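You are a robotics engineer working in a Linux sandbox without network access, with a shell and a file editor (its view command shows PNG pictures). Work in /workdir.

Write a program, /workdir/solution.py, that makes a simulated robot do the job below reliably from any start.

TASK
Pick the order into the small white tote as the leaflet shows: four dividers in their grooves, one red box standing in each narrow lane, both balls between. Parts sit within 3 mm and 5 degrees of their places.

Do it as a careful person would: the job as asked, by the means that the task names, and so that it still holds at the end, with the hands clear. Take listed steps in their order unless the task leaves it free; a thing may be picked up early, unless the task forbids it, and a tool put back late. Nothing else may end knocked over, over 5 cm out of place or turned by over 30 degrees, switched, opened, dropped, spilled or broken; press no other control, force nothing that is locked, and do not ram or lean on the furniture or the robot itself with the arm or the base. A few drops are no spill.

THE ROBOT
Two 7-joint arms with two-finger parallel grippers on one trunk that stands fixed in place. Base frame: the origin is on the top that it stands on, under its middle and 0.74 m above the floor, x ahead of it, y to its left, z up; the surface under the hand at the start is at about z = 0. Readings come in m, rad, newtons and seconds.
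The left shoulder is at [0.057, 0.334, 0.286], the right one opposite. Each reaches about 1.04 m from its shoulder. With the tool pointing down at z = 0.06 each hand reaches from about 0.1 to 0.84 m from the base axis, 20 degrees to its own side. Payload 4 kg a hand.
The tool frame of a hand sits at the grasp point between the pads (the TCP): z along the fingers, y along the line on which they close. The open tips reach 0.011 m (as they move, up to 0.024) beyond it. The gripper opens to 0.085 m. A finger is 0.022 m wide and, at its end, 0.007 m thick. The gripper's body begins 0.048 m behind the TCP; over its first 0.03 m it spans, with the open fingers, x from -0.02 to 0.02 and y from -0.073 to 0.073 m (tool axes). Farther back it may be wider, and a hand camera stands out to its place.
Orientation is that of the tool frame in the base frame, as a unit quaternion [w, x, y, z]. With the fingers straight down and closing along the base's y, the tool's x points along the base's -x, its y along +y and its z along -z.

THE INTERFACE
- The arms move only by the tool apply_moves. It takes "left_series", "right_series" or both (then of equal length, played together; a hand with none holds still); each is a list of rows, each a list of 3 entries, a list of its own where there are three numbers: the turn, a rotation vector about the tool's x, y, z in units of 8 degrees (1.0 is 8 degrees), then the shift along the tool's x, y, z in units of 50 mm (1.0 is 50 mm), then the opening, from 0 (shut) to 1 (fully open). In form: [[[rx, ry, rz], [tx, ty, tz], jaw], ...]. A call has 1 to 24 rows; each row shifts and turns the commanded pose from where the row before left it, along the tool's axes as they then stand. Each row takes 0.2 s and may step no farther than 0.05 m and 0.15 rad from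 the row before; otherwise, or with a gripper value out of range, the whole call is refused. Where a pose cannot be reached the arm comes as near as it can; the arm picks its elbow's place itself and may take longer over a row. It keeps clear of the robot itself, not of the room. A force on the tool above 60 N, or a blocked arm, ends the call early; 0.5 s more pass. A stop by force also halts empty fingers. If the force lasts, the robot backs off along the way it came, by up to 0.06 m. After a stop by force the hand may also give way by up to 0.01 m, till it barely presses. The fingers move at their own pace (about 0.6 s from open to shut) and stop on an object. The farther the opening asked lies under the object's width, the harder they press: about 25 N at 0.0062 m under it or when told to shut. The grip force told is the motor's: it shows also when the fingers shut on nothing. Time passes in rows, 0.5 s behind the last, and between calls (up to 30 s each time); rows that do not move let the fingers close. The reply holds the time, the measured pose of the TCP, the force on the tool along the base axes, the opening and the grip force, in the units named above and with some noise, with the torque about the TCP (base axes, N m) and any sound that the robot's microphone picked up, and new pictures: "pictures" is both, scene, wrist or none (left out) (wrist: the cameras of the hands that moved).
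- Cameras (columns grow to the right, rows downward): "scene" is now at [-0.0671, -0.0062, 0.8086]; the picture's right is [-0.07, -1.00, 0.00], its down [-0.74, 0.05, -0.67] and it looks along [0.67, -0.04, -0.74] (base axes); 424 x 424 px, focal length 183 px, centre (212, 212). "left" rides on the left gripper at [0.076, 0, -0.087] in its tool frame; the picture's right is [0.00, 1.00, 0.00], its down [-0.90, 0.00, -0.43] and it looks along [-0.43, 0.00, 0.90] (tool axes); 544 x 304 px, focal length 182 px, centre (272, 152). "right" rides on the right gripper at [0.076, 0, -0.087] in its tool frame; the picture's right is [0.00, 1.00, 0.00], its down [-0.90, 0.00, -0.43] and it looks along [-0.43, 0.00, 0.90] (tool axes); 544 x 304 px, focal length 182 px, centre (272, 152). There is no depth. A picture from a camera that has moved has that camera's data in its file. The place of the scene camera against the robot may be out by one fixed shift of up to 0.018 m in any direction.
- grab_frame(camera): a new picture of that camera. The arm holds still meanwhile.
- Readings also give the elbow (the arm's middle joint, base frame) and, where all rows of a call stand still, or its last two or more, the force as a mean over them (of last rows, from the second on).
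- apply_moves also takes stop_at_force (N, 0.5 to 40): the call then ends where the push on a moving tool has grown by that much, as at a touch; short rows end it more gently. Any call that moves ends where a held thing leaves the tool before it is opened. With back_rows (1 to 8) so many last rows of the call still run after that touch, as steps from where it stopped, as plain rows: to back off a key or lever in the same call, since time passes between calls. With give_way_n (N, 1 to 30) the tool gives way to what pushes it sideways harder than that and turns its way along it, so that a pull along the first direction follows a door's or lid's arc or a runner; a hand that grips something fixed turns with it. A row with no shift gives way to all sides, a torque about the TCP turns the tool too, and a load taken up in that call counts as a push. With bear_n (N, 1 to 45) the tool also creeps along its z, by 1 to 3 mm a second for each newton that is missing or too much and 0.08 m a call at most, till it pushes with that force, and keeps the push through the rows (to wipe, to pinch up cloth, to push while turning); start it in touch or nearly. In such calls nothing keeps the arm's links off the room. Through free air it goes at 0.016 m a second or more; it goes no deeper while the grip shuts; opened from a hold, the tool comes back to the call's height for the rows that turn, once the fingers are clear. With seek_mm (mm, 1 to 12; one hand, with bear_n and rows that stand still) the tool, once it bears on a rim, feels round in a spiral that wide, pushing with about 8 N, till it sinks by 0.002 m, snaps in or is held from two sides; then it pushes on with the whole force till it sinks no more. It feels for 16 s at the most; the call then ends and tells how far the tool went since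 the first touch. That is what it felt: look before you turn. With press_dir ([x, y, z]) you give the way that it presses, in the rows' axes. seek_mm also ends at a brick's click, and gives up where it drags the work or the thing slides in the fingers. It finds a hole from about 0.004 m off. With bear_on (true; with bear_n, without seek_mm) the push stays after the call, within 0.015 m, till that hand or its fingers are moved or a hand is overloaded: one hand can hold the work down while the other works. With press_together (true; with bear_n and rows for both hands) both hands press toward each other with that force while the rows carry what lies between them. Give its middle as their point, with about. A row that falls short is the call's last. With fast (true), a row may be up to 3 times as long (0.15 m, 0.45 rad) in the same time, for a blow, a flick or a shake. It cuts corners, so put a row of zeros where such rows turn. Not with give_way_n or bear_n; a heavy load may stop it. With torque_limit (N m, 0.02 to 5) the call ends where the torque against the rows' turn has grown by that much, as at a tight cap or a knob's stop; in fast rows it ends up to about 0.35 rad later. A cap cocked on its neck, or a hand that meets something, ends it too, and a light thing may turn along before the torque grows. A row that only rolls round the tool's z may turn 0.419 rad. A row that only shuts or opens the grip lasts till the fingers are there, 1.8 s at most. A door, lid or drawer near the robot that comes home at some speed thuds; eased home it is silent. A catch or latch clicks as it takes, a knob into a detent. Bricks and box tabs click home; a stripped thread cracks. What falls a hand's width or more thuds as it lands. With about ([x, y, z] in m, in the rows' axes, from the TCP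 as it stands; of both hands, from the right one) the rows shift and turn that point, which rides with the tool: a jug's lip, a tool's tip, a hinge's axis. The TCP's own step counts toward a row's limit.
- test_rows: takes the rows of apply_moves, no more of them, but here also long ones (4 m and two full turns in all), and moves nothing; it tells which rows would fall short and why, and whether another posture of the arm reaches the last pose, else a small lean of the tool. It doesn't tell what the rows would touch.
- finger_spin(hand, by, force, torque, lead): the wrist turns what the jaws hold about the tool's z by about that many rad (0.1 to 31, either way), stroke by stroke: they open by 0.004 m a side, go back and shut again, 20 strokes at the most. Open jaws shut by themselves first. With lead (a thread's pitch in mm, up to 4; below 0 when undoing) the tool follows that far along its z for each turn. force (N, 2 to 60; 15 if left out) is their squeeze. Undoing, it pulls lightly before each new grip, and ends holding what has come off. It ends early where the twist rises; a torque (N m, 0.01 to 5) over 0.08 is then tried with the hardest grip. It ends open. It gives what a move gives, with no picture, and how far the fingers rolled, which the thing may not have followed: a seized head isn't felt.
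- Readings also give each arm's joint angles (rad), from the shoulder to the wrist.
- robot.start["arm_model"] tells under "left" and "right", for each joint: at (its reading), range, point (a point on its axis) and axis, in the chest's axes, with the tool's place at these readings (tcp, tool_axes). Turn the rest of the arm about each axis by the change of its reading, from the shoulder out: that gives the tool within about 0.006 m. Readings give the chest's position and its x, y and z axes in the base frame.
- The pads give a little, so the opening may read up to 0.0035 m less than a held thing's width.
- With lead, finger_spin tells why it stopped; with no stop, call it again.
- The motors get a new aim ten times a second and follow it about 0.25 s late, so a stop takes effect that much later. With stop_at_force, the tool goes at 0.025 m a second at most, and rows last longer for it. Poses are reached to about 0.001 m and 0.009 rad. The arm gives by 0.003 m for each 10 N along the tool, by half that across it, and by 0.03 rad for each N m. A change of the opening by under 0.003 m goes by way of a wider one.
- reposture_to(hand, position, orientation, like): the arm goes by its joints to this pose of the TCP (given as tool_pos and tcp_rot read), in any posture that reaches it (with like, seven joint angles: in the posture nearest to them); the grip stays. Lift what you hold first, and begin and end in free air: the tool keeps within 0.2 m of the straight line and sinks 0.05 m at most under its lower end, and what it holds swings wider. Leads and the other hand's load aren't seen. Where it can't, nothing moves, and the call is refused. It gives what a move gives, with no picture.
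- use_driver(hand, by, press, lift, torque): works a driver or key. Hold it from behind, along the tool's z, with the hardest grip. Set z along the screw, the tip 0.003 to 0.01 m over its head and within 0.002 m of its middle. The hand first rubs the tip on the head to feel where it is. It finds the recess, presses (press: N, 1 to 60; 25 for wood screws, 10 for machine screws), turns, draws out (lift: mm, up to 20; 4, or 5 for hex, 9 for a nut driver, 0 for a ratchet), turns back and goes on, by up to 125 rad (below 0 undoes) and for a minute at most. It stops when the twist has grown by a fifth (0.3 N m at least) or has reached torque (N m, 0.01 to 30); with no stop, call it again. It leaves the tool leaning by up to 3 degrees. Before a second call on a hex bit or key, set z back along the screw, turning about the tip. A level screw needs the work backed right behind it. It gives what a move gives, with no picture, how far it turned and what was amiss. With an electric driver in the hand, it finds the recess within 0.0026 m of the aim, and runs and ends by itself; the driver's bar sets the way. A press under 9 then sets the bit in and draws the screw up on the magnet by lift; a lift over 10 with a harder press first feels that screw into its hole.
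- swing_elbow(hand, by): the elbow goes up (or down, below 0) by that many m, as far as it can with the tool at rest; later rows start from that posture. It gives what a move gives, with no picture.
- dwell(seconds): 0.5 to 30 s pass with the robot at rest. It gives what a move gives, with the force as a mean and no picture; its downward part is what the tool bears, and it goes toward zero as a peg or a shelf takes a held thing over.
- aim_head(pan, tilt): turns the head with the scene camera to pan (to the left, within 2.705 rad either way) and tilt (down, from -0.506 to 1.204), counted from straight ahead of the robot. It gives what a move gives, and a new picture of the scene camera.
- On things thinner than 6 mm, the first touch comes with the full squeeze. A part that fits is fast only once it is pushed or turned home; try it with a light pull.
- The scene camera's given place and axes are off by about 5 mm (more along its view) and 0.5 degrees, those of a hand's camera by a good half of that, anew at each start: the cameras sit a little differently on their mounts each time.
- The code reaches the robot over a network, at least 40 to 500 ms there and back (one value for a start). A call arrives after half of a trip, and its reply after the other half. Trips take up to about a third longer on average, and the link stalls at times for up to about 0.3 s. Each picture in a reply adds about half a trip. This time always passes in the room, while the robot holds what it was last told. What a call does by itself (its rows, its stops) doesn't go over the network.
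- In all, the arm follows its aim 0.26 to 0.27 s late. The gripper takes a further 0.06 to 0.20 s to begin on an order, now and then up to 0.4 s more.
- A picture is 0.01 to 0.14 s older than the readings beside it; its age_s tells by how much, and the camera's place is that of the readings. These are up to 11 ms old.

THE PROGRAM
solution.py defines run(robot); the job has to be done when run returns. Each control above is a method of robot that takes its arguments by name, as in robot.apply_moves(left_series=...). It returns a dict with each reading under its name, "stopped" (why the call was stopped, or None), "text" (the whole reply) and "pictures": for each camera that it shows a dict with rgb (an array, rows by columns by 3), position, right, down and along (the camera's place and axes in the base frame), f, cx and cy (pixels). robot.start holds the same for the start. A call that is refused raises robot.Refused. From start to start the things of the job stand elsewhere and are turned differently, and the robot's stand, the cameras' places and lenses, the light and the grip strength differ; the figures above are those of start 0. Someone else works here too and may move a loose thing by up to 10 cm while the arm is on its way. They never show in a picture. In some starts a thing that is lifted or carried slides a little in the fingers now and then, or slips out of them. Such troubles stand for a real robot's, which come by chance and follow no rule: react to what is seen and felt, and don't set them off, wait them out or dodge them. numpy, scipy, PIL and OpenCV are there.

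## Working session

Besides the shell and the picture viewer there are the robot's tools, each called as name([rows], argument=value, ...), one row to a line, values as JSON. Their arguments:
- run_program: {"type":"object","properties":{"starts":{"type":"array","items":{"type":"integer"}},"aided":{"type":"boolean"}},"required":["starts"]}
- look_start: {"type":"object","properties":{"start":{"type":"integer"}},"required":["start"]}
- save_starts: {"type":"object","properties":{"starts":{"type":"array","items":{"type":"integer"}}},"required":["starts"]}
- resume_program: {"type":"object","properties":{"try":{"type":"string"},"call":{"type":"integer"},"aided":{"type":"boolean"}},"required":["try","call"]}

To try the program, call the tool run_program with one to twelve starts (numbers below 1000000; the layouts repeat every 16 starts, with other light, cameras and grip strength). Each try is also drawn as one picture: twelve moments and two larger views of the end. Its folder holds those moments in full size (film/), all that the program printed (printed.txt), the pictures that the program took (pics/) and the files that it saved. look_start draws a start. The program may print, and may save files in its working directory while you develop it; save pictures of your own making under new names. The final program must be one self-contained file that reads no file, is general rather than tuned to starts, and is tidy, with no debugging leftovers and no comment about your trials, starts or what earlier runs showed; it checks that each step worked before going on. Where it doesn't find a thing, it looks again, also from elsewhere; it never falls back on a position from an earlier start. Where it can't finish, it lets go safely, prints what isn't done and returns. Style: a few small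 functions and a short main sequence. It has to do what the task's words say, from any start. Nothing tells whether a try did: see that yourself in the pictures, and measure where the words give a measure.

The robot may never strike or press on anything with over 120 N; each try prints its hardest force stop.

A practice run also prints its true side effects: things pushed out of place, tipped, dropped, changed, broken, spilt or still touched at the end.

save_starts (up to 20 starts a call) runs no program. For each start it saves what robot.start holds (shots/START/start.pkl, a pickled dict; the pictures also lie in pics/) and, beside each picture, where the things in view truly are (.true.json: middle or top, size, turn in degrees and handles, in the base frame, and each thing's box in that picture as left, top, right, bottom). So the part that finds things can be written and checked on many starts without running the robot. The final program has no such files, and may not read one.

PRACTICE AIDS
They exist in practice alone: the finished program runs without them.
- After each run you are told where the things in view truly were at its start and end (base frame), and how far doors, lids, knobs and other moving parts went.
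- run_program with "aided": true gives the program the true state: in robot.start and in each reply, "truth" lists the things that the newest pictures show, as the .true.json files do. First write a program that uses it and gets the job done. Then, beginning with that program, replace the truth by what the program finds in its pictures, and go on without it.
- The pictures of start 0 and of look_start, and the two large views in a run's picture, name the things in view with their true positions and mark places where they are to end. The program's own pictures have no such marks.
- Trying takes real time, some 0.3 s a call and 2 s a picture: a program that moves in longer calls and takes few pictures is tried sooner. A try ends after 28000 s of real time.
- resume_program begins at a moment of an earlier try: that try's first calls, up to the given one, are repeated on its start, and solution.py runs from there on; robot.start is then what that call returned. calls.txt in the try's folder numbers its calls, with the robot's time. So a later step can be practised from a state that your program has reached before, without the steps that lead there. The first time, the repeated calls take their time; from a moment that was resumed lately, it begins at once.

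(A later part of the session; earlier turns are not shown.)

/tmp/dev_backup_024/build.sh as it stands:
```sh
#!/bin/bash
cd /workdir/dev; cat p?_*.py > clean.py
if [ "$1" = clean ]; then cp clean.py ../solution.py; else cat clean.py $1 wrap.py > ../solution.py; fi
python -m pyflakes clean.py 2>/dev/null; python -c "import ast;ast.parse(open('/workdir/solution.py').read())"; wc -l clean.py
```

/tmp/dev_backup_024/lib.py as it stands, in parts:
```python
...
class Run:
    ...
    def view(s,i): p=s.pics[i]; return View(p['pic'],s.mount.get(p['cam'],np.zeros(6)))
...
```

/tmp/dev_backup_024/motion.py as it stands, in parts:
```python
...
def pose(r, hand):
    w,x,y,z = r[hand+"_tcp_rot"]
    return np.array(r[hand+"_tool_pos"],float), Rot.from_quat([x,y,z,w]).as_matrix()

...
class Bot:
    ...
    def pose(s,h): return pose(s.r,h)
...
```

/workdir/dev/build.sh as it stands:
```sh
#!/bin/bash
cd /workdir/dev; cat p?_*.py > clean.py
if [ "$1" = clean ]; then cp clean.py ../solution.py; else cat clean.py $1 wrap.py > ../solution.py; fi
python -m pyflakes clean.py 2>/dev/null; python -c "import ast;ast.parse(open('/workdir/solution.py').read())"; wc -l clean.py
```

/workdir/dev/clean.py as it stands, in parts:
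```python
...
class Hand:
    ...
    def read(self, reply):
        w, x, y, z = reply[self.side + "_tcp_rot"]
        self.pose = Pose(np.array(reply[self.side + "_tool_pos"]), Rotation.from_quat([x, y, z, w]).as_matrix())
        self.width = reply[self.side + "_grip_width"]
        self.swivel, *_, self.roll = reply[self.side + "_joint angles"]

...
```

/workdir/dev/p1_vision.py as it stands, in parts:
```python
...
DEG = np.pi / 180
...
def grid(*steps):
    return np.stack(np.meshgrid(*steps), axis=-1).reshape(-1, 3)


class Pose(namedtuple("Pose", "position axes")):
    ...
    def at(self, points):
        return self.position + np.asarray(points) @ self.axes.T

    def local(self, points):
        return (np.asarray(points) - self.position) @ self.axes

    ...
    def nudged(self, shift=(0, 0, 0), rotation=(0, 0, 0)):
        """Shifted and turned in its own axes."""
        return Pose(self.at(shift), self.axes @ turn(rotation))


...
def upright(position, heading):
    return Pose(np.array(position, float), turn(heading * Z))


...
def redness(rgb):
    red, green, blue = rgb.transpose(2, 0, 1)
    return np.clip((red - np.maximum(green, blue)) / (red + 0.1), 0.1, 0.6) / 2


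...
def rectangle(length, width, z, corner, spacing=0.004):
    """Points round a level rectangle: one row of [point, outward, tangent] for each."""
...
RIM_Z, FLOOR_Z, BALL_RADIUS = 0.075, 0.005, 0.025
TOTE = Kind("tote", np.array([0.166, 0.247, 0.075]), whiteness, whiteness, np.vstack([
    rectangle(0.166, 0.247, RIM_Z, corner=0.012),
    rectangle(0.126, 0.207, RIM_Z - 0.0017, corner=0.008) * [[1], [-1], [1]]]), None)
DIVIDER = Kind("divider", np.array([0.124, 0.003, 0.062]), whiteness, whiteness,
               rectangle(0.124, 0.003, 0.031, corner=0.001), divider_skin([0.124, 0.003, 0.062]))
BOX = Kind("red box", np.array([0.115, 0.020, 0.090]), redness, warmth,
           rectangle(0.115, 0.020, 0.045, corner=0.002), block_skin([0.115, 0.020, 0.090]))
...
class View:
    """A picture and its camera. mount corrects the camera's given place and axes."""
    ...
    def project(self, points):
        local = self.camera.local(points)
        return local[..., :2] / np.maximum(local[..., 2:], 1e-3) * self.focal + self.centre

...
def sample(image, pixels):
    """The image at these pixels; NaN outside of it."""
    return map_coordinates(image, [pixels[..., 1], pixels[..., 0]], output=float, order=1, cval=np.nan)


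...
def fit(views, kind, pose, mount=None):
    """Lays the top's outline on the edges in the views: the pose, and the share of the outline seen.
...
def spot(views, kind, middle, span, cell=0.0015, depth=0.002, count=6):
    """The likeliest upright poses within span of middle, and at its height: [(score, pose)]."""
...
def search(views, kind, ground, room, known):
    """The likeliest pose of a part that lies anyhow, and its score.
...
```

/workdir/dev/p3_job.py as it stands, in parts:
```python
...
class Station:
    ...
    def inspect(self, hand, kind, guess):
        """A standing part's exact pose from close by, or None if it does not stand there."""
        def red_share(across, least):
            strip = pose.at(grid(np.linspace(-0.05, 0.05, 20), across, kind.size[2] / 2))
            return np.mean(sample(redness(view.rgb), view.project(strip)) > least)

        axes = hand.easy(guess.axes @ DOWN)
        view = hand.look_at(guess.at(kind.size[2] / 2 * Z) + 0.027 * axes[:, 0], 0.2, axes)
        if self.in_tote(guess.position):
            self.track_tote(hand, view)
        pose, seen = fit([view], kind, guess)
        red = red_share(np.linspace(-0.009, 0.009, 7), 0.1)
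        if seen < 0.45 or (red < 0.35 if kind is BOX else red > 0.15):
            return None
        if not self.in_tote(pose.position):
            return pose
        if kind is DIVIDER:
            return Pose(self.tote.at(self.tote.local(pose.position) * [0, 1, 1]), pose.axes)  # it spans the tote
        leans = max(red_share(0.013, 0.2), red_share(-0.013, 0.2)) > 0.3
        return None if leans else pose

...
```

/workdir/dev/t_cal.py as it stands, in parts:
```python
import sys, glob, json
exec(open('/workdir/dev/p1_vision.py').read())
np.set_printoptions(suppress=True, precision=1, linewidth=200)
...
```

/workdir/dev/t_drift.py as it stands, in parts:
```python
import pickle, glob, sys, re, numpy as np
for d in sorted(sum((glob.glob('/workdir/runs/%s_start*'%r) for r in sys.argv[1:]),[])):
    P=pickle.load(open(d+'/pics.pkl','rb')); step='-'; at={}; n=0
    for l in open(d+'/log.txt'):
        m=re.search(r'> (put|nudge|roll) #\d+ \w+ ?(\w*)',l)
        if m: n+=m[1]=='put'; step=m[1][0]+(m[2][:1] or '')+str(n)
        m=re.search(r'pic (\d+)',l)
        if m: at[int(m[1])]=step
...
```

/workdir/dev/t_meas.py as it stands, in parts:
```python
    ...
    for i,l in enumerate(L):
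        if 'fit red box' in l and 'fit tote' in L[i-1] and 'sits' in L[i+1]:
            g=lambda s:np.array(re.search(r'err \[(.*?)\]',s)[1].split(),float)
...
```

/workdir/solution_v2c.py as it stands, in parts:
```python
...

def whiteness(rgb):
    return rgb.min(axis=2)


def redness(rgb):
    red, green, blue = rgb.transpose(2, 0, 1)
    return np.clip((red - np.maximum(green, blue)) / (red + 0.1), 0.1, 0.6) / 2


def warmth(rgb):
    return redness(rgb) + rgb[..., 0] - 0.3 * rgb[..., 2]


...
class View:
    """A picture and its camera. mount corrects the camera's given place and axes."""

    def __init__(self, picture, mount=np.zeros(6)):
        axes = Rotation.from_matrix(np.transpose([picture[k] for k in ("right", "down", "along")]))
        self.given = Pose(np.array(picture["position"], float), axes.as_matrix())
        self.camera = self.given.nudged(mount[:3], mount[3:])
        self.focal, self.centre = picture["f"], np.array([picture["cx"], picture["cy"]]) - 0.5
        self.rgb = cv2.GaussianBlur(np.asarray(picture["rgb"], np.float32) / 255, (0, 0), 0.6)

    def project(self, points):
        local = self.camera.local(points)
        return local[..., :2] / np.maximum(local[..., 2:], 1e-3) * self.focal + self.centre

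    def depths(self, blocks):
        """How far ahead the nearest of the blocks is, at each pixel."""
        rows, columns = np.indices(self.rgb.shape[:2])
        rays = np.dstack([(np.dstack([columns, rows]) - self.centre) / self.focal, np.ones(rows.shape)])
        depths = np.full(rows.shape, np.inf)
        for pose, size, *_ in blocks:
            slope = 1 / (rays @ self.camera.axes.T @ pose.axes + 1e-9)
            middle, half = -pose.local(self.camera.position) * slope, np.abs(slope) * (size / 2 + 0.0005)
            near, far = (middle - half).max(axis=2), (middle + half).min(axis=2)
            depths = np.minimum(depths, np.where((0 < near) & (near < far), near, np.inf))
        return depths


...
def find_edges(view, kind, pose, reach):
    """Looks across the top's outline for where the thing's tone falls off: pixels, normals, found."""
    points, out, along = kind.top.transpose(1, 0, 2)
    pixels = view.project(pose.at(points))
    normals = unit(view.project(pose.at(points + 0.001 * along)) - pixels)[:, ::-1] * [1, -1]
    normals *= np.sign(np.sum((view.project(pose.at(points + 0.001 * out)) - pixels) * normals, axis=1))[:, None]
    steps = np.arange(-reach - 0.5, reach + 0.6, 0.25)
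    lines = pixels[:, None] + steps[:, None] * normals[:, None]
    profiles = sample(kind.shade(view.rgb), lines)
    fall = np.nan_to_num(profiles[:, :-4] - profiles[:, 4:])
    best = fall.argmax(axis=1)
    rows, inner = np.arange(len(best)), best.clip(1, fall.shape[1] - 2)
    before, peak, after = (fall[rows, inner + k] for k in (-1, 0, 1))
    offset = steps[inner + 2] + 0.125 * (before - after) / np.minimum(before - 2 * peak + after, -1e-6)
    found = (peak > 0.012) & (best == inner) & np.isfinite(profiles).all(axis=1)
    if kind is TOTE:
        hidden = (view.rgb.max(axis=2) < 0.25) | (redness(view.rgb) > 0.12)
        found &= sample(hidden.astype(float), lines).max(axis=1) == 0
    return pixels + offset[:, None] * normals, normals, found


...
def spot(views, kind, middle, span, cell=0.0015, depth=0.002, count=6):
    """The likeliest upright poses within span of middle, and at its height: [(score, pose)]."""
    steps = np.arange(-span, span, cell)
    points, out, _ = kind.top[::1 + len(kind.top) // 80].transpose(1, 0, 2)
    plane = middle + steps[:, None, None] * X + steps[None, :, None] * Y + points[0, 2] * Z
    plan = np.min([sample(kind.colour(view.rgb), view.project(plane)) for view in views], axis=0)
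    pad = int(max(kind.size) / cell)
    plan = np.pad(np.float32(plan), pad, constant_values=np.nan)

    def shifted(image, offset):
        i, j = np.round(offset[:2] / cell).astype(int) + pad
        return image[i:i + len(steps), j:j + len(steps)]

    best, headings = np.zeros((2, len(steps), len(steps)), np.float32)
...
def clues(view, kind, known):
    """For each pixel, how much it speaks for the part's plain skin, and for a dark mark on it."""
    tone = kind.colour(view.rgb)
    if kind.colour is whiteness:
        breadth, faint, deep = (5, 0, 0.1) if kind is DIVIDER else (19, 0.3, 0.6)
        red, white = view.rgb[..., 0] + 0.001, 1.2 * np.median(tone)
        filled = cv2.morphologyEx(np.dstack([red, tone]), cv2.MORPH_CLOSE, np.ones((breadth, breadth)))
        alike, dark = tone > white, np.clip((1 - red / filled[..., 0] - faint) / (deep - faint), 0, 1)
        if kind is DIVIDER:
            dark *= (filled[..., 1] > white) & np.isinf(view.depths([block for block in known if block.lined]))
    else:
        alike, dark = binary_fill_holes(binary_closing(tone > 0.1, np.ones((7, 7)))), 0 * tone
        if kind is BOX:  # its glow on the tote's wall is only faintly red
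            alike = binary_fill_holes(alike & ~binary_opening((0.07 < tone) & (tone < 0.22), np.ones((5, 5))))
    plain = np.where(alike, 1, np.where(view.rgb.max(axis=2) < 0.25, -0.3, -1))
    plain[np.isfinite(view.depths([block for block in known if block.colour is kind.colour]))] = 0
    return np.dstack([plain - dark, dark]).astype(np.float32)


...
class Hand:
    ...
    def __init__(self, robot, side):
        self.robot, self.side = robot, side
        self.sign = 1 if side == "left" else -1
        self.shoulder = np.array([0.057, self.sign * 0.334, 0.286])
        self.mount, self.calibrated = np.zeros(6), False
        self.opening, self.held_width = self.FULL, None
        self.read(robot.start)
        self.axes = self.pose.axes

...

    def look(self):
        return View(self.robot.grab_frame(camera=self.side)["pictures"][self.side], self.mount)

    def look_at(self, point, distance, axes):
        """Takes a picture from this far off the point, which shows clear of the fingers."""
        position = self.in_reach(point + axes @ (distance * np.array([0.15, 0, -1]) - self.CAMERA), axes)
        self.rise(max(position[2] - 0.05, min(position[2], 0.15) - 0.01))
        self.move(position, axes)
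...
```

View /workdir/dev/s.png

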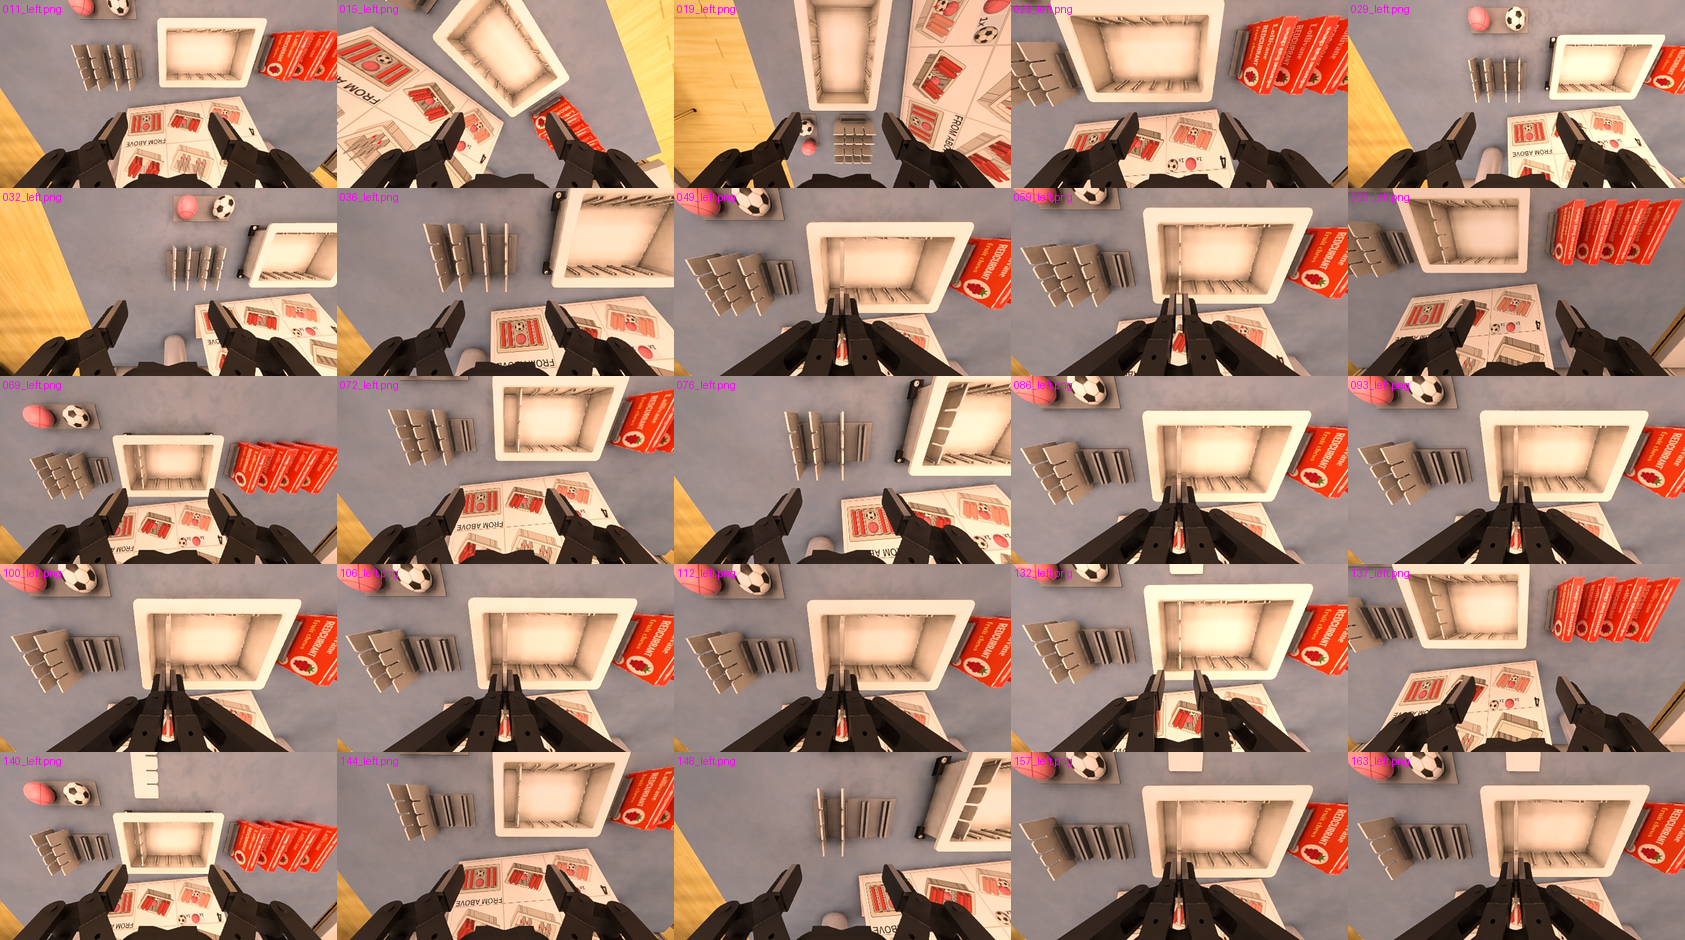

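```bash
cd /workdir/dev; cat > t_cast.py <<'EOF'
import sys, glob, json, pickle
from multiprocessing import Pool
exec(open('/workdir/dev/v2b/p1_vision.py').read())
np.set_printoptions(suppress=True, precision=2, linewidth=200)
def load(f):
    p=json.load(open(f[:-3]+'json')); p['rgb']=cv2.imread(f)[...,::-1]; return p
def one(a):
    d,side=a; F=[f for f in sorted(glob.glob(d+'/pics/*_%s.png'%side),key=lambda f:int(f.split('/')[-1].split('_')[0])) if '/000_' not in f]
    if len(F)<4: return
    v=View(load(F[0])); s,t=spot([v],TOTE,v.camera.position*[1,1,0],span=0.27,cell=0.003,depth=0.005,count=1)[0]
    if s<.7: return
    rim=v.project(t.at(rectangle(0.146,0.227,RIM_Z,0.01)[:,0])); wall=v.project(t.at(grid(np.linspace(-.05,.05,15),np.linspace(-.09,.09,15),0.06)))
    g=lambda px:np.nanmedian(np.stack([sample(v.rgb[...,k],px) for k in range(3)],1),0)
    return d.split('start')[-1],side,g(rim),g(wall),np.median(v.rgb.reshape(-1,3),0),F[0]
if __name__=='__main__':
    D={d.split('start')[-1]:d for d in sorted(glob.glob('/workdir/runs/0[23]*_start*'))}
    R=[r for r in Pool(8).map(one,[(d,s) for d in D.values() for s in ('left','right')]) if r]; pickle.dump(R,open('cast.pkl','wb'))
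    R.sort(key=lambda r:r[3][0]/r[3][1]); print(len(R))
    for r in R[:3]+R[len(R)//2:len(R)//2+2]+R[-7:]: print(*r[:2],'rim',r[2],'inside',r[3],r[3]/r[3][1],'median',r[4]/r[4][1])
    for k in (2,3,4):
        q=np.array([r[k]/r[k][1] for r in R]); print(q.mean(0),q.std(0),q.min(0),q.max(0),'clipped',np.mean([r[k].max()>.98 for r in R]))
    v=View(load('/workdir/runs/031_start120/pics/059_left.png')); t=fit([v],TOTE,upright([.476,.002,0],0)); p,seen=fit([v],DIVIDER,t[0].nudged([0,.07,.036]))
    print('tote seen',t[1],'divider',t[0].local(p.position)*1000,'seen',seen,'red share',np.mean(sample(redness(v.rgb),v.project(p.at(grid(np.linspace(-.05,.05,20),np.linspace(-.009,.009,7),.031))))>.1))
EOF
nproc; python t_cast.py 2>&1 | grep -v Warn
```

```text
2
155
53 left rim [0.95 1.   1.  ] inside [0.86 0.93 0.88] [0.93 1.   0.95] median [0.87 1.   1.06]
61 right rim [0.89 0.95 0.94] inside [0.75 0.76 0.7 ] [0.98 1.   0.91] median [0.93 1.   1.1 ]
40 left rim [1. 1. 1.] inside [0.9  0.92 0.87] [0.98 1.   0.95] median [0.9  1.   1.08]
107 left rim [0.96 0.93 0.9 ] inside [0.91 0.86 0.77] [1.07 1.   0.9 ] median [1.02 1.   0.99]
29 right rim [1.   1.   0.94] inside [0.94 0.88 0.76] [1.07 1.   0.86] median [0.99 1.   0.99]
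65 right rim [1.   1.   0.94] inside [0.81 0.72 0.6 ] [1.12 1.   0.83] median [1.   1.   1.02]
74 right rim [0.98 0.95 0.9 ] inside [0.73 0.65 0.55] [1.12 1.   0.86] median [0.98 1.   1.06]
72 left rim [0.97 0.88 0.8 ] inside [0.89 0.79 0.68] [1.13 1.   0.87] median [1.   1.   1.02]
112 right rim [0.94 0.89 0.81] inside [0.74 0.65 0.54] [1.13 1.   0.82] median [1.05 1.   1.  ]
120 left rim [1.   0.94 0.82] inside [1.   0.85 0.7 ] [1.17 1.   0.82] median [1.15 1.   0.96]
52 right rim [1.   0.92 0.78] inside [0.82 0.7  0.57] [1.17 1.   0.81] median [1.08 1.   0.96]
38 right rim [0.99 0.95 0.86] inside [0.69 0.52 0.43] [1.32 1.   0.81] median [1.   1.   1.04]
[1.02 1.   0.95] [0.02 0.   0.03] [0.94 1.   0.85] [1.1 1.  1. ] clipped 0.4258064516129032
[1.07 1.   0.88] [0.04 0.   0.03] [0.93 1.   0.81] [1.32 1.   0.96] clipped 0.0967741935483871
[0.98 1.   1.03] [0.04 0.   0.04] [0.87 1.   0.95] [1.15 1.   1.13] clipped 0.0
tote seen 0.5026595744680851 divider [-2.16 70.12 36.  ] seen 0.8088235294117647 red share 0.7857142857142857
```

```bash
cd /workdir/dev && mkdir -p v2c && cp p1_vision.py p2_hand.py p3_job.py v2c/ && cat > sub.py <<'EOF'
def sub(path, pairs):
    s=open(path).read()
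    for old,new in pairs:
        assert s.count(old)==1,(path,old,s.count(old))
        s=s.replace(old,new)
    open(path,'w').write(s)
EOF
python - <<'EOF'
from sub import sub
sub('p1_vision.py',[
('''def whiteness(rgb):
    return rgb.min(axis=2)


def redness(rgb):
    red, green, blue = rgb.transpose(2, 0, 1)
''','''def whiteness(view):
    return view.rgb.min(axis=2)


def redness(view):
    red, green, blue = (view.rgb / view.cast).transpose(2, 0, 1)
'''),
('''def warmth(rgb):
    return redness(rgb) + rgb[..., 0] - 0.3 * rgb[..., 2]
''','''def warmth(view):
    return redness(view) + view.rgb[..., 0] - 0.3 * view.rgb[..., 2]
'''),
('''    """A picture and its camera. mount corrects the camera's given place and axes."""

    def __init__(self, picture, mount=np.zeros(6)):
''','''    """A picture and its camera. mount corrects the camera's given place and axes; grey is how it shows grey."""

    def __init__(self, picture, mount=np.zeros(6), grey=np.ones(3)):
'''),
('''(0, 0), 0.6)

''','''(0, 0), 0.6)
        self.cast = np.float32(grey / np.mean(grey))

'''),
("kind.shade(view.rgb)","kind.shade(view)"),
("(redness(view.rgb) > 0.12)","(redness(view) > 0.12)"),
("sample(kind.colour(view.rgb), view","sample(kind.colour(view), view"),
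("tone = kind.colour(view.rgb)","tone = kind.colour(view)"),
])
sub('p2_hand.py',[
("self.mount, self.calibrated = np.zeros(6), False","self.mount, self.grey, self.calibrated = np.zeros(6), None, False"),
('''    def look(self):
        return View(self.robot.grab_frame(camera=self.side)["pictures"][self.side], self.mount)
''','''    def look(self):
        """Takes a picture. The first is of the whole station, and its middling colour is taken to be grey."""
        picture = self.robot.grab_frame(camera=self.side)["pictures"][self.side]
        if self.grey is None:
            self.grey = np.median(picture["rgb"], axis=(0, 1))
        return View(picture, self.mount, self.grey)
''')])
sub('p3_job.py',[("redness(view.rgb)","redness(view)")])
EOF
grep -n "redness(\|colour(\|shade(" p?_*.py wrap.py | cut -c1-140; ls ../shots | head -30 | tr '\n' ' '
```

```text
p1_vision.py:76:def redness(view):
p1_vision.py:82:    return redness(view) + view.rgb[..., 0] - 0.3 * view.rgb[..., 2]
p1_vision.py:214:    profiles = sample(kind.shade(view), lines)
p1_vision.py:222:        hidden = (view.rgb.max(axis=2) < 0.25) | (redness(view) > 0.12)
p1_vision.py:260:    plan = np.min([sample(kind.colour(view), view.project(plane)) for view in views], axis=0)
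p1_vision.py:292:    tone = kind.colour(view)
p3_job.py:126:            return np.mean(sample(redness(view), view.project(strip)) > least)
0 1 10 11 12 13 14 15 16 19 2 22 3 35 38 4 5 54 6 7 70 8 86 9 
```

save_starts(starts=[1000,1001,1002,1003,1004,1005,1006,1007,1008,1009,1010,1011,1012,1013,1014,1015,1016,1017,1018,1019])

```text
shots/1000: start.pkl, pics/000_scene.true.json, pics/000_right.true.json, pics/000_left.true.json
shots/1001: start.pkl, pics/000_scene.true.json, pics/000_right.true.json, pics/000_left.true.json
shots/1002: start.pkl, pics/000_scene.true.json, pics/000_right.true.json, pics/000_left.true.json
shots/1003: start.pkl, pics/000_scene.true.json, pics/000_right.true.json, pics/000_left.true.json
shots/1004: start.pkl, pics/000_scene.true.json, pics/000_right.true.json, pics/000_left.true.json
shots/1005: start.pkl, pics/000_scene.true.json, pics/000_right.true.json, pics/000_left.true.json
shots/1006: start.pkl, pics/000_scene.true.json, pics/000_right.true.json, pics/000_left.true.json
shots/1007: start.pkl, pics/000_scene.true.json, pics/000_right.true.json, pics/000_left.true.json
shots/1008: start.pkl, pics/000_scene.true.json, pics/000_right.true.json, pics/000_left.true.json
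shots/1009: start.pkl, pics/000_scene.true.json, pics/000_right.true.json, pics/000_left.true.json
shots/1010: start.pkl, pics/000_scene.true.json, pics/000_right.true.json, pics/000_left.true.json
shots/1011: start.pkl, pics/000_scene.true.json, pics/000_right.true.json, pics/000_left.true.json
shots/1012: start.pkl, pics/000_scene.true.json, pics/000_right.true.json, pics/000_left.true.json
shots/1013: start.pkl, pics/000_scene.true.json, pics/000_right.true.json, pics/000_left.true.json
shots/1014: start.pkl, pics/000_scene.true.json, pics/000_right.true.json, pics/000_left.true.json
shots/1015: start.pkl, pics/000_scene.true.json, pics/000_right.true.json, pics/000_left.true.json
shots/1016: start.pkl, pics/000_scene.true.json, pics/000_right.true.json, pics/000_left.true.json
shots/1017: start.pkl, pics/000_scene.true.json, pics/000_right.true.json, pics/000_left.true.json
shots/1018: start.pkl, pics/000_scene.true.json, pics/000_right.true.json, pics/000_left.true.json
shots/1019: start.pkl, pics/000_scene.true.json, pics/000_right.true.json, pics/000_left.true.json
```

save_starts(starts=[1020,1021,1022,1023,1024,1025,1026,1027,1028,1029,1030,1031,1032,1033,1034,1035,1036,1037,1038,1039])

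```text
shots/1020: start.pkl, pics/000_scene.true.json, pics/000_right.true.json, pics/000_left.true.json
shots/1021: start.pkl, pics/000_scene.true.json, pics/000_right.true.json, pics/000_left.true.json
shots/1022: start.pkl, pics/000_scene.true.json, pics/000_right.true.json, pics/000_left.true.json
shots/1023: start.pkl, pics/000_scene.true.json, pics/000_right.true.json, pics/000_left.true.json
shots/1024: start.pkl, pics/000_scene.true.json, pics/000_right.true.json, pics/000_left.true.json
shots/1025: start.pkl, pics/000_scene.true.json, pics/000_right.true.json, pics/000_left.true.json
shots/1026: start.pkl, pics/000_scene.true.json, pics/000_right.true.json, pics/000_left.true.json
shots/1027: start.pkl, pics/000_scene.true.json, pics/000_right.true.json, pics/000_left.true.json
shots/1028: start.pkl, pics/000_scene.true.json, pics/000_right.true.json, pics/000_left.true.json
shots/1029: start.pkl, pics/000_scene.true.json, pics/000_right.true.json, pics/000_left.true.json
shots/1030: start.pkl, pics/000_scene.true.json, pics/000_right.true.json, pics/000_left.true.json
shots/1031: start.pkl, pics/000_scene.true.json, pics/000_right.true.json, pics/000_left.true.json
shots/1032: start.pkl, pics/000_scene.true.json, pics/000_right.true.json, pics/000_left.true.json
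shots/1033: start.pkl, pics/000_scene.true.json, pics/000_right.true.json, pics/000_left.true.json
shots/1034: start.pkl, pics/000_scene.true.json, pics/000_right.true.json, pics/000_left.true.json
shots/1035: start.pkl, pics/000_scene.true.json, pics/000_right.true.json, pics/000_left.true.json
shots/1036: start.pkl, pics/000_scene.true.json, pics/000_right.true.json, pics/000_left.true.json
shots/1037: start.pkl, pics/000_scene.true.json, pics/000_right.true.json, pics/000_left.true.json
shots/1038: start.pkl, pics/000_scene.true.json, pics/000_right.true.json, pics/000_left.true.json
shots/1039: start.pkl, pics/000_scene.true.json, pics/000_right.true.json, pics/000_left.true.json
```

save_starts(starts=[1040,1041,1042,1043,1044,1045,1046,1047,1048,1049,1050,1051,1052,1053,1054,1055,1056,1057,1058,1059])

```text
shots/1040: start.pkl, pics/000_scene.true.json, pics/000_right.true.json, pics/000_left.true.json
shots/1041: start.pkl, pics/000_scene.true.json, pics/000_right.true.json, pics/000_left.true.json
shots/1042: start.pkl, pics/000_scene.true.json, pics/000_right.true.json, pics/000_left.true.json
shots/1043: start.pkl, pics/000_scene.true.json, pics/000_right.true.json, pics/000_left.true.json
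shots/1044: start.pkl, pics/000_scene.true.json, pics/000_right.true.json, pics/000_left.true.json
shots/1045: start.pkl, pics/000_scene.true.json, pics/000_right.true.json, pics/000_left.true.json
shots/1046: start.pkl, pics/000_scene.true.json, pics/000_right.true.json, pics/000_left.true.json
shots/1047: start.pkl, pics/000_scene.true.json, pics/000_right.true.json, pics/000_left.true.json
shots/1048: start.pkl, pics/000_scene.true.json, pics/000_right.true.json, pics/000_left.true.json
shots/1049: start.pkl, pics/000_scene.true.json, pics/000_right.true.json, pics/000_left.true.json
shots/1050: start.pkl, pics/000_scene.true.json, pics/000_right.true.json, pics/000_left.true.json
shots/1051: start.pkl, pics/000_scene.true.json, pics/000_right.true.json, pics/000_left.true.json
shots/1052: start.pkl, pics/000_scene.true.json, pics/000_right.true.json, pics/000_left.true.json
shots/1053: start.pkl, pics/000_scene.true.json, pics/000_right.true.json, pics/000_left.true.json
shots/1054: start.pkl, pics/000_scene.true.json, pics/000_right.true.json, pics/000_left.true.json
shots/1055: start.pkl, pics/000_scene.true.json, pics/000_right.true.json, pics/000_left.true.json
shots/1056: start.pkl, pics/000_scene.true.json, pics/000_right.true.json, pics/000_left.true.json
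shots/1057: start.pkl, pics/000_scene.true.json, pics/000_right.true.json, pics/000_left.true.json
shots/1058: start.pkl, pics/000_scene.true.json, pics/000_right.true.json, pics/000_left.true.json
shots/1059: start.pkl, pics/000_scene.true.json, pics/000_right.true.json, pics/000_left.true.json
```

save_starts(starts=[1060,1061,1062,1063,1064,1065,1066,1067,1068,1069,1070,1071,1072,1073,1074,1075,1076,1077,1078,1079])

```text
shots/1060: start.pkl, pics/000_scene.true.json, pics/000_right.true.json, pics/000_left.true.json
shots/1061: start.pkl, pics/000_scene.true.json, pics/000_right.true.json, pics/000_left.true.json
shots/1062: start.pkl, pics/000_scene.true.json, pics/000_right.true.json, pics/000_left.true.json
shots/1063: start.pkl, pics/000_scene.true.json, pics/000_right.true.json, pics/000_left.true.json
shots/1064: start.pkl, pics/000_scene.true.json, pics/000_right.true.json, pics/000_left.true.json
shots/1065: start.pkl, pics/000_scene.true.json, pics/000_right.true.json, pics/000_left.true.json
shots/1066: start.pkl, pics/000_scene.true.json, pics/000_right.true.json, pics/000_left.true.json
shots/1067: start.pkl, pics/000_scene.true.json, pics/000_right.true.json, pics/000_left.true.json
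shots/1068: start.pkl, pics/000_scene.true.json, pics/000_right.true.json, pics/000_left.true.json
shots/1069: start.pkl, pics/000_scene.true.json, pics/000_right.true.json, pics/000_left.true.json
shots/1070: start.pkl, pics/000_scene.true.json, pics/000_right.true.json, pics/000_left.true.json
shots/1071: start.pkl, pics/000_scene.true.json, pics/000_right.true.json, pics/000_left.true.json
shots/1072: start.pkl, pics/000_scene.true.json, pics/000_right.true.json, pics/000_left.true.json
shots/1073: start.pkl, pics/000_scene.true.json, pics/000_right.true.json, pics/000_left.true.json
shots/1074: start.pkl, pics/000_scene.true.json, pics/000_right.true.json, pics/000_left.true.json
shots/1075: start.pkl, pics/000_scene.true.json, pics/000_right.true.json, pics/000_left.true.json
shots/1076: start.pkl, pics/000_scene.true.json, pics/000_right.true.json, pics/000_left.true.json
shots/1077: start.pkl, pics/000_scene.true.json, pics/000_right.true.json, pics/000_left.true.json
shots/1078: start.pkl, pics/000_scene.true.json, pics/000_right.true.json, pics/000_left.true.json
shots/1079: start.pkl, pics/000_scene.true.json, pics/000_right.true.json, pics/000_left.true.json
```

save_starts(starts=[1080,1081,1082,1083,1084,1085,1086,1087,1088,1089,1090,1091,1092,1093,1094,1095,1096,1097,1098,1099])

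```text
shots/1080: start.pkl, pics/000_scene.true.json, pics/000_right.true.json, pics/000_left.true.json
shots/1081: start.pkl, pics/000_scene.true.json, pics/000_right.true.json, pics/000_left.true.json
shots/1082: start.pkl, pics/000_scene.true.json, pics/000_right.true.json, pics/000_left.true.json
shots/1083: start.pkl, pics/000_scene.true.json, pics/000_right.true.json, pics/000_left.true.json
shots/1084: start.pkl, pics/000_scene.true.json, pics/000_right.true.json, pics/000_left.true.json
shots/1085: start.pkl, pics/000_scene.true.json, pics/000_right.true.json, pics/000_left.true.json
shots/1086: start.pkl, pics/000_scene.true.json, pics/000_right.true.json, pics/000_left.true.json
shots/1087: start.pkl, pics/000_scene.true.json, pics/000_right.true.json, pics/000_left.true.json
shots/1088: start.pkl, pics/000_scene.true.json, pics/000_right.true.json, pics/000_left.true.json
shots/1089: start.pkl, pics/000_scene.true.json, pics/000_right.true.json, pics/000_left.true.json
shots/1090: start.pkl, pics/000_scene.true.json, pics/000_right.true.json, pics/000_left.true.json
shots/1091: start.pkl, pics/000_scene.true.json, pics/000_right.true.json, pics/000_left.true.json
shots/1092: start.pkl, pics/000_scene.true.json, pics/000_right.true.json, pics/000_left.true.json
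shots/1093: start.pkl, pics/000_scene.true.json, pics/000_right.true.json, pics/000_left.true.json
shots/1094: start.pkl, pics/000_scene.true.json, pics/000_right.true.json, pics/000_left.true.json
shots/1095: start.pkl, pics/000_scene.true.json, pics/000_right.true.json, pics/000_left.true.json
shots/1096: start.pkl, pics/000_scene.true.json, pics/000_right.true.json, pics/000_left.true.json
shots/1097: start.pkl, pics/000_scene.true.json, pics/000_right.true.json, pics/000_left.true.json
shots/1098: start.pkl, pics/000_scene.true.json, pics/000_right.true.json, pics/000_left.true.json
shots/1099: start.pkl, pics/000_scene.true.json, pics/000_right.true.json, pics/000_left.true.json
```

```bash
cd /workdir/dev; cat > t_marg.py <<'EOF'
"""Margins of the colour and edge tests in inspect, over logged runs, without and with white balance."""
import sys, glob, pickle, re
exec(open('/workdir/dev/p1_vision.py').read())
np.set_printoptions(suppress=True, precision=2, linewidth=200)
R={}
for d in sorted(sum((glob.glob('/workdir/runs/%s_start*'%r) for r in sys.argv[1:]),[])):
    P=pickle.load(open(d+'/pics.pkl','rb')); grey={}; mount={}; i=None
    for p in P: grey.setdefault(p['cam'],np.median(p['pic']['rgb'],axis=(0,1)))
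    L=open(d+'/log.txt').read().split('\n')
    for k,l in enumerate(L):
        m=re.search(r'pic (\d+) ',l)
        if m: i=int(m[1])
        if 'fit tote' in l and l.rstrip().endswith(']'): mount[P[i]['cam']]=np.array(l[l.rindex('[')+1:-1].split(),float)/1000
        m=re.search(r'fit (divider|red box) \[(.*?)\] (\S+) seen (\S+) .* err \[(.*?)\]',l)
        if m and np.abs(np.array(m[5].split(),float)).max()<5:
            kind=DIVIDER if m[1]=='divider' else BOX; pose=upright(np.array(m[2].split(),float)/1000,float(m[3])*DEG); cam=P[i]['cam']; q=[]
            for g in (np.ones(3),grey[cam]):
                v=View(P[i]['pic'],mount[cam],g); r=sample(redness(v),v.project(pose.at(grid(np.linspace(-.05,.05,20),np.linspace(-.009,.009,7),kind.size[2]/2))))
                q.append(np.nanpercentile(r,85 if kind is DIVIDER else 65))
            R.setdefault((m[1],'tote' if 'fit tote' in L[k-1] else 'rack'),[]).append((*q,float(m[4]),int(d.split('start')[-1])))
for k,v in R.items():
    v=np.array(v); print(k,len(v),'redness raw',np.percentile(v[:,0],[0,1,50,99,100]).round(3).tolist(),'balanced',np.percentile(v[:,1],[0,1,50,99,100]).round(3).tolist(),'seen',np.percentile(v[:,2],[0,1,5,50]),v[np.argsort(v[:,2])[:3],3])
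import json
def load(f):
    p=json.load(open(f[:-3]+'json')); p['rgb']=cv2.imread(f)[...,::-1]; return p
g=np.median(load('/workdir/runs/031_start120/pics/011_left.png')['rgb'],axis=(0,1))
for gg in (np.ones(3),g):
    v=View(load('/workdir/runs/031_start120/pics/059_left.png'),grey=gg); t=fit([v],TOTE,upright([.476,.002,0],0)); p,seen=fit([v],DIVIDER,t[0].nudged([0,.07,.036]))
    print('120: tote seen %.2f'%t[1],np.percentile(sample(redness(v),v.project(p.at(grid(np.linspace(-.05,.05,20),np.linspace(-.009,.009,7),.031)))),85))
EOF
python t_marg.py 025 027 028 2>&1 | grep -v Warn
```

```text
('divider', 'rack') 126 redness raw [0.05, 0.05, 0.05, 0.05, 0.05] balanced [0.05, 0.05, 0.05, 0.05, 0.063] seen [0.37 0.58 0.66 0.87] [55. 76. 79.]
('divider', 'tote') 120 redness raw [0.05, 0.05, 0.05, 0.074, 0.078] balanced [0.05, 0.05, 0.053, 0.065, 0.065] seen [0.74 0.75 0.81 0.87] [75. 81. 68.]
('red box', 'rack') 134 redness raw [0.249, 0.252, 0.292, 0.3, 0.3] balanced [0.259, 0.265, 0.293, 0.3, 0.3] seen [0.72 0.75 0.89 1.  ] [80. 65. 77.]
('red box', 'tote') 222 redness raw [0.224, 0.247, 0.291, 0.3, 0.3] balanced [0.228, 0.255, 0.295, 0.3, 0.3] seen [0.63 0.65 0.72 0.9 ] [55. 67. 53.]
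120: tote seen 0.50 0.11434229696950318
120: tote seen 0.53 0.06461187492372593
```

```bash
cd /workdir/dev; sed -i 's/red = red_share(np.linspace(-0.009, 0.009, 7), 0.1)/red = red_share(np.linspace(-0.009, 0.009, 7), 0.14)/' p3_job.py; grep -c "7), 0.14)" p3_job.py; cat > t_ext.py <<'EOF'
import sys, glob, json, pickle
exec(open('/workdir/dev/p1_vision.py').read())
R=[]; S=[]
def stats(f):
    im=cv2.imread(f)[...,::-1].astype(np.float32); g=im.mean(2)
    lap=cv2.filter2D(g,-1,np.array([[1,-2,1],[-2,4,-2],[1,-2,1]],np.float32))
    grad=lambda a:np.hypot(cv2.Sobel(a,-1,1,0),cv2.Sobel(a,-1,0,1))
    cool=im[...,2]/(im[...,0]+1); ok=(g>60); t=im[ok&(cool>np.percentile(cool[ok],70))]; m=np.median(t,0)
    return m[0]/m[1],m[2]/m[1],m[1],np.mean(im.min(2)>250),np.median(np.abs(lap)),np.percentile(grad(g),99.5)/np.percentile(grad(cv2.GaussianBlur(g,(0,0),2)),99.5)
for d in sorted(glob.glob('/workdir/shots/10??'))+['/workdir/runs/031_start120']:
    n=d.split('/')[-1].split('start')[-1]
    for side in ('left','right'): R.append((n+side[0],*stats(d+'/pics/000_%s.png'%side)))
    if 'shots' in d:
        st=pickle.load(open(d+'/start.pkl','rb')); tr=json.load(open(d+'/pics/000_scene.true.json')); tr=tr if isinstance(tr,list) else tr.get('things',list(tr.values())[0])
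        s,t=spot([View(st['pictures']['scene'])],TOTE,0.45*X,span=0.55,cell=0.004,depth=0.006,count=1)[0]
        T=[x for x in tr if 'tote' in x['name']]; S.append((round(s,2),n,round(float(np.linalg.norm((t.position-T[0]['centre'])[:2]))*1000) if T else None))
for k,name in enumerate(('R/G','B/G','bright','clipped','noise','sharp'),1):
    R.sort(key=lambda r:r[k]); print(name,[(r[0],round(float(r[k]),2)) for r in R[:4]],'mid %.2f'%R[len(R)//2][k],[(r[0],round(float(r[k]),2)) for r in R[-4:]])
print('scene: lowest',sorted(S)[:6],'worst accepted',sorted([s for s in S if s[0]>.7],key=lambda s:-(s[2] or 999))[:4])
EOF
python t_ext.py 2>&1 | grep -v Warn
```

```text
1
R/G [('1035r', 0.84), ('1084l', 0.85), ('1023r', 0.85), ('1029l', 0.86)] mid 0.93 [('1001r', 1.03), ('1030r', 1.03), ('1065r', 1.06), ('120l', 1.13)]
B/G [('1030r', 0.98), ('120l', 0.98), ('1057r', 0.99), ('1009r', 1.0)] mid 1.08 [('1084l', 1.16), ('1052l', 1.16), ('1023r', 1.17), ('1037r', 1.19)]
bright [('1052r', 105.0), ('1017r', 106.0), ('1061r', 107.0), ('1017l', 111.0)] mid 141.00 [('1044r', 174.0), ('1098r', 182.0), ('1031r', 182.0), ('1080r', 183.0)]
clipped [('1017r', 0.0), ('1061r', 0.0), ('1017l', 0.0), ('1081l', 0.0)] mid 0.00 [('1031l', 0.04), ('1047l', 0.05), ('1089r', 0.06), ('1085l', 0.06)]
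noise [('1001l', 2.67), ('1029r', 2.67), ('1050l', 2.67), ('1061l', 2.67)] mid 3.33 [('1077r', 4.33), ('1055r', 4.67), ('1062r', 4.67), ('1046r', 4.67)]
sharp [('1022r', 1.85), ('1029r', 1.85), ('1054r', 1.86), ('1051r', 1.87)] mid 2.47 [('1055r', 3.18), ('1032l', 3.2), ('1012r', 3.2), ('1010r', 3.24)]
scene: lowest [(0.86, '1010', 7), (0.86, '1026', 12), (0.86, '1032', 7), (0.86, '1099', 27), (0.87, '1080', 23), (0.87, '1088', 10)] worst accepted [(0.92, '1052', 31), (0.96, '1065', 28), (0.89, '1051', 27), (0.86, '1099', 27)]
```

```bash
cd /workdir/dev; ./build.sh
```

```text
1062 clean.py
```

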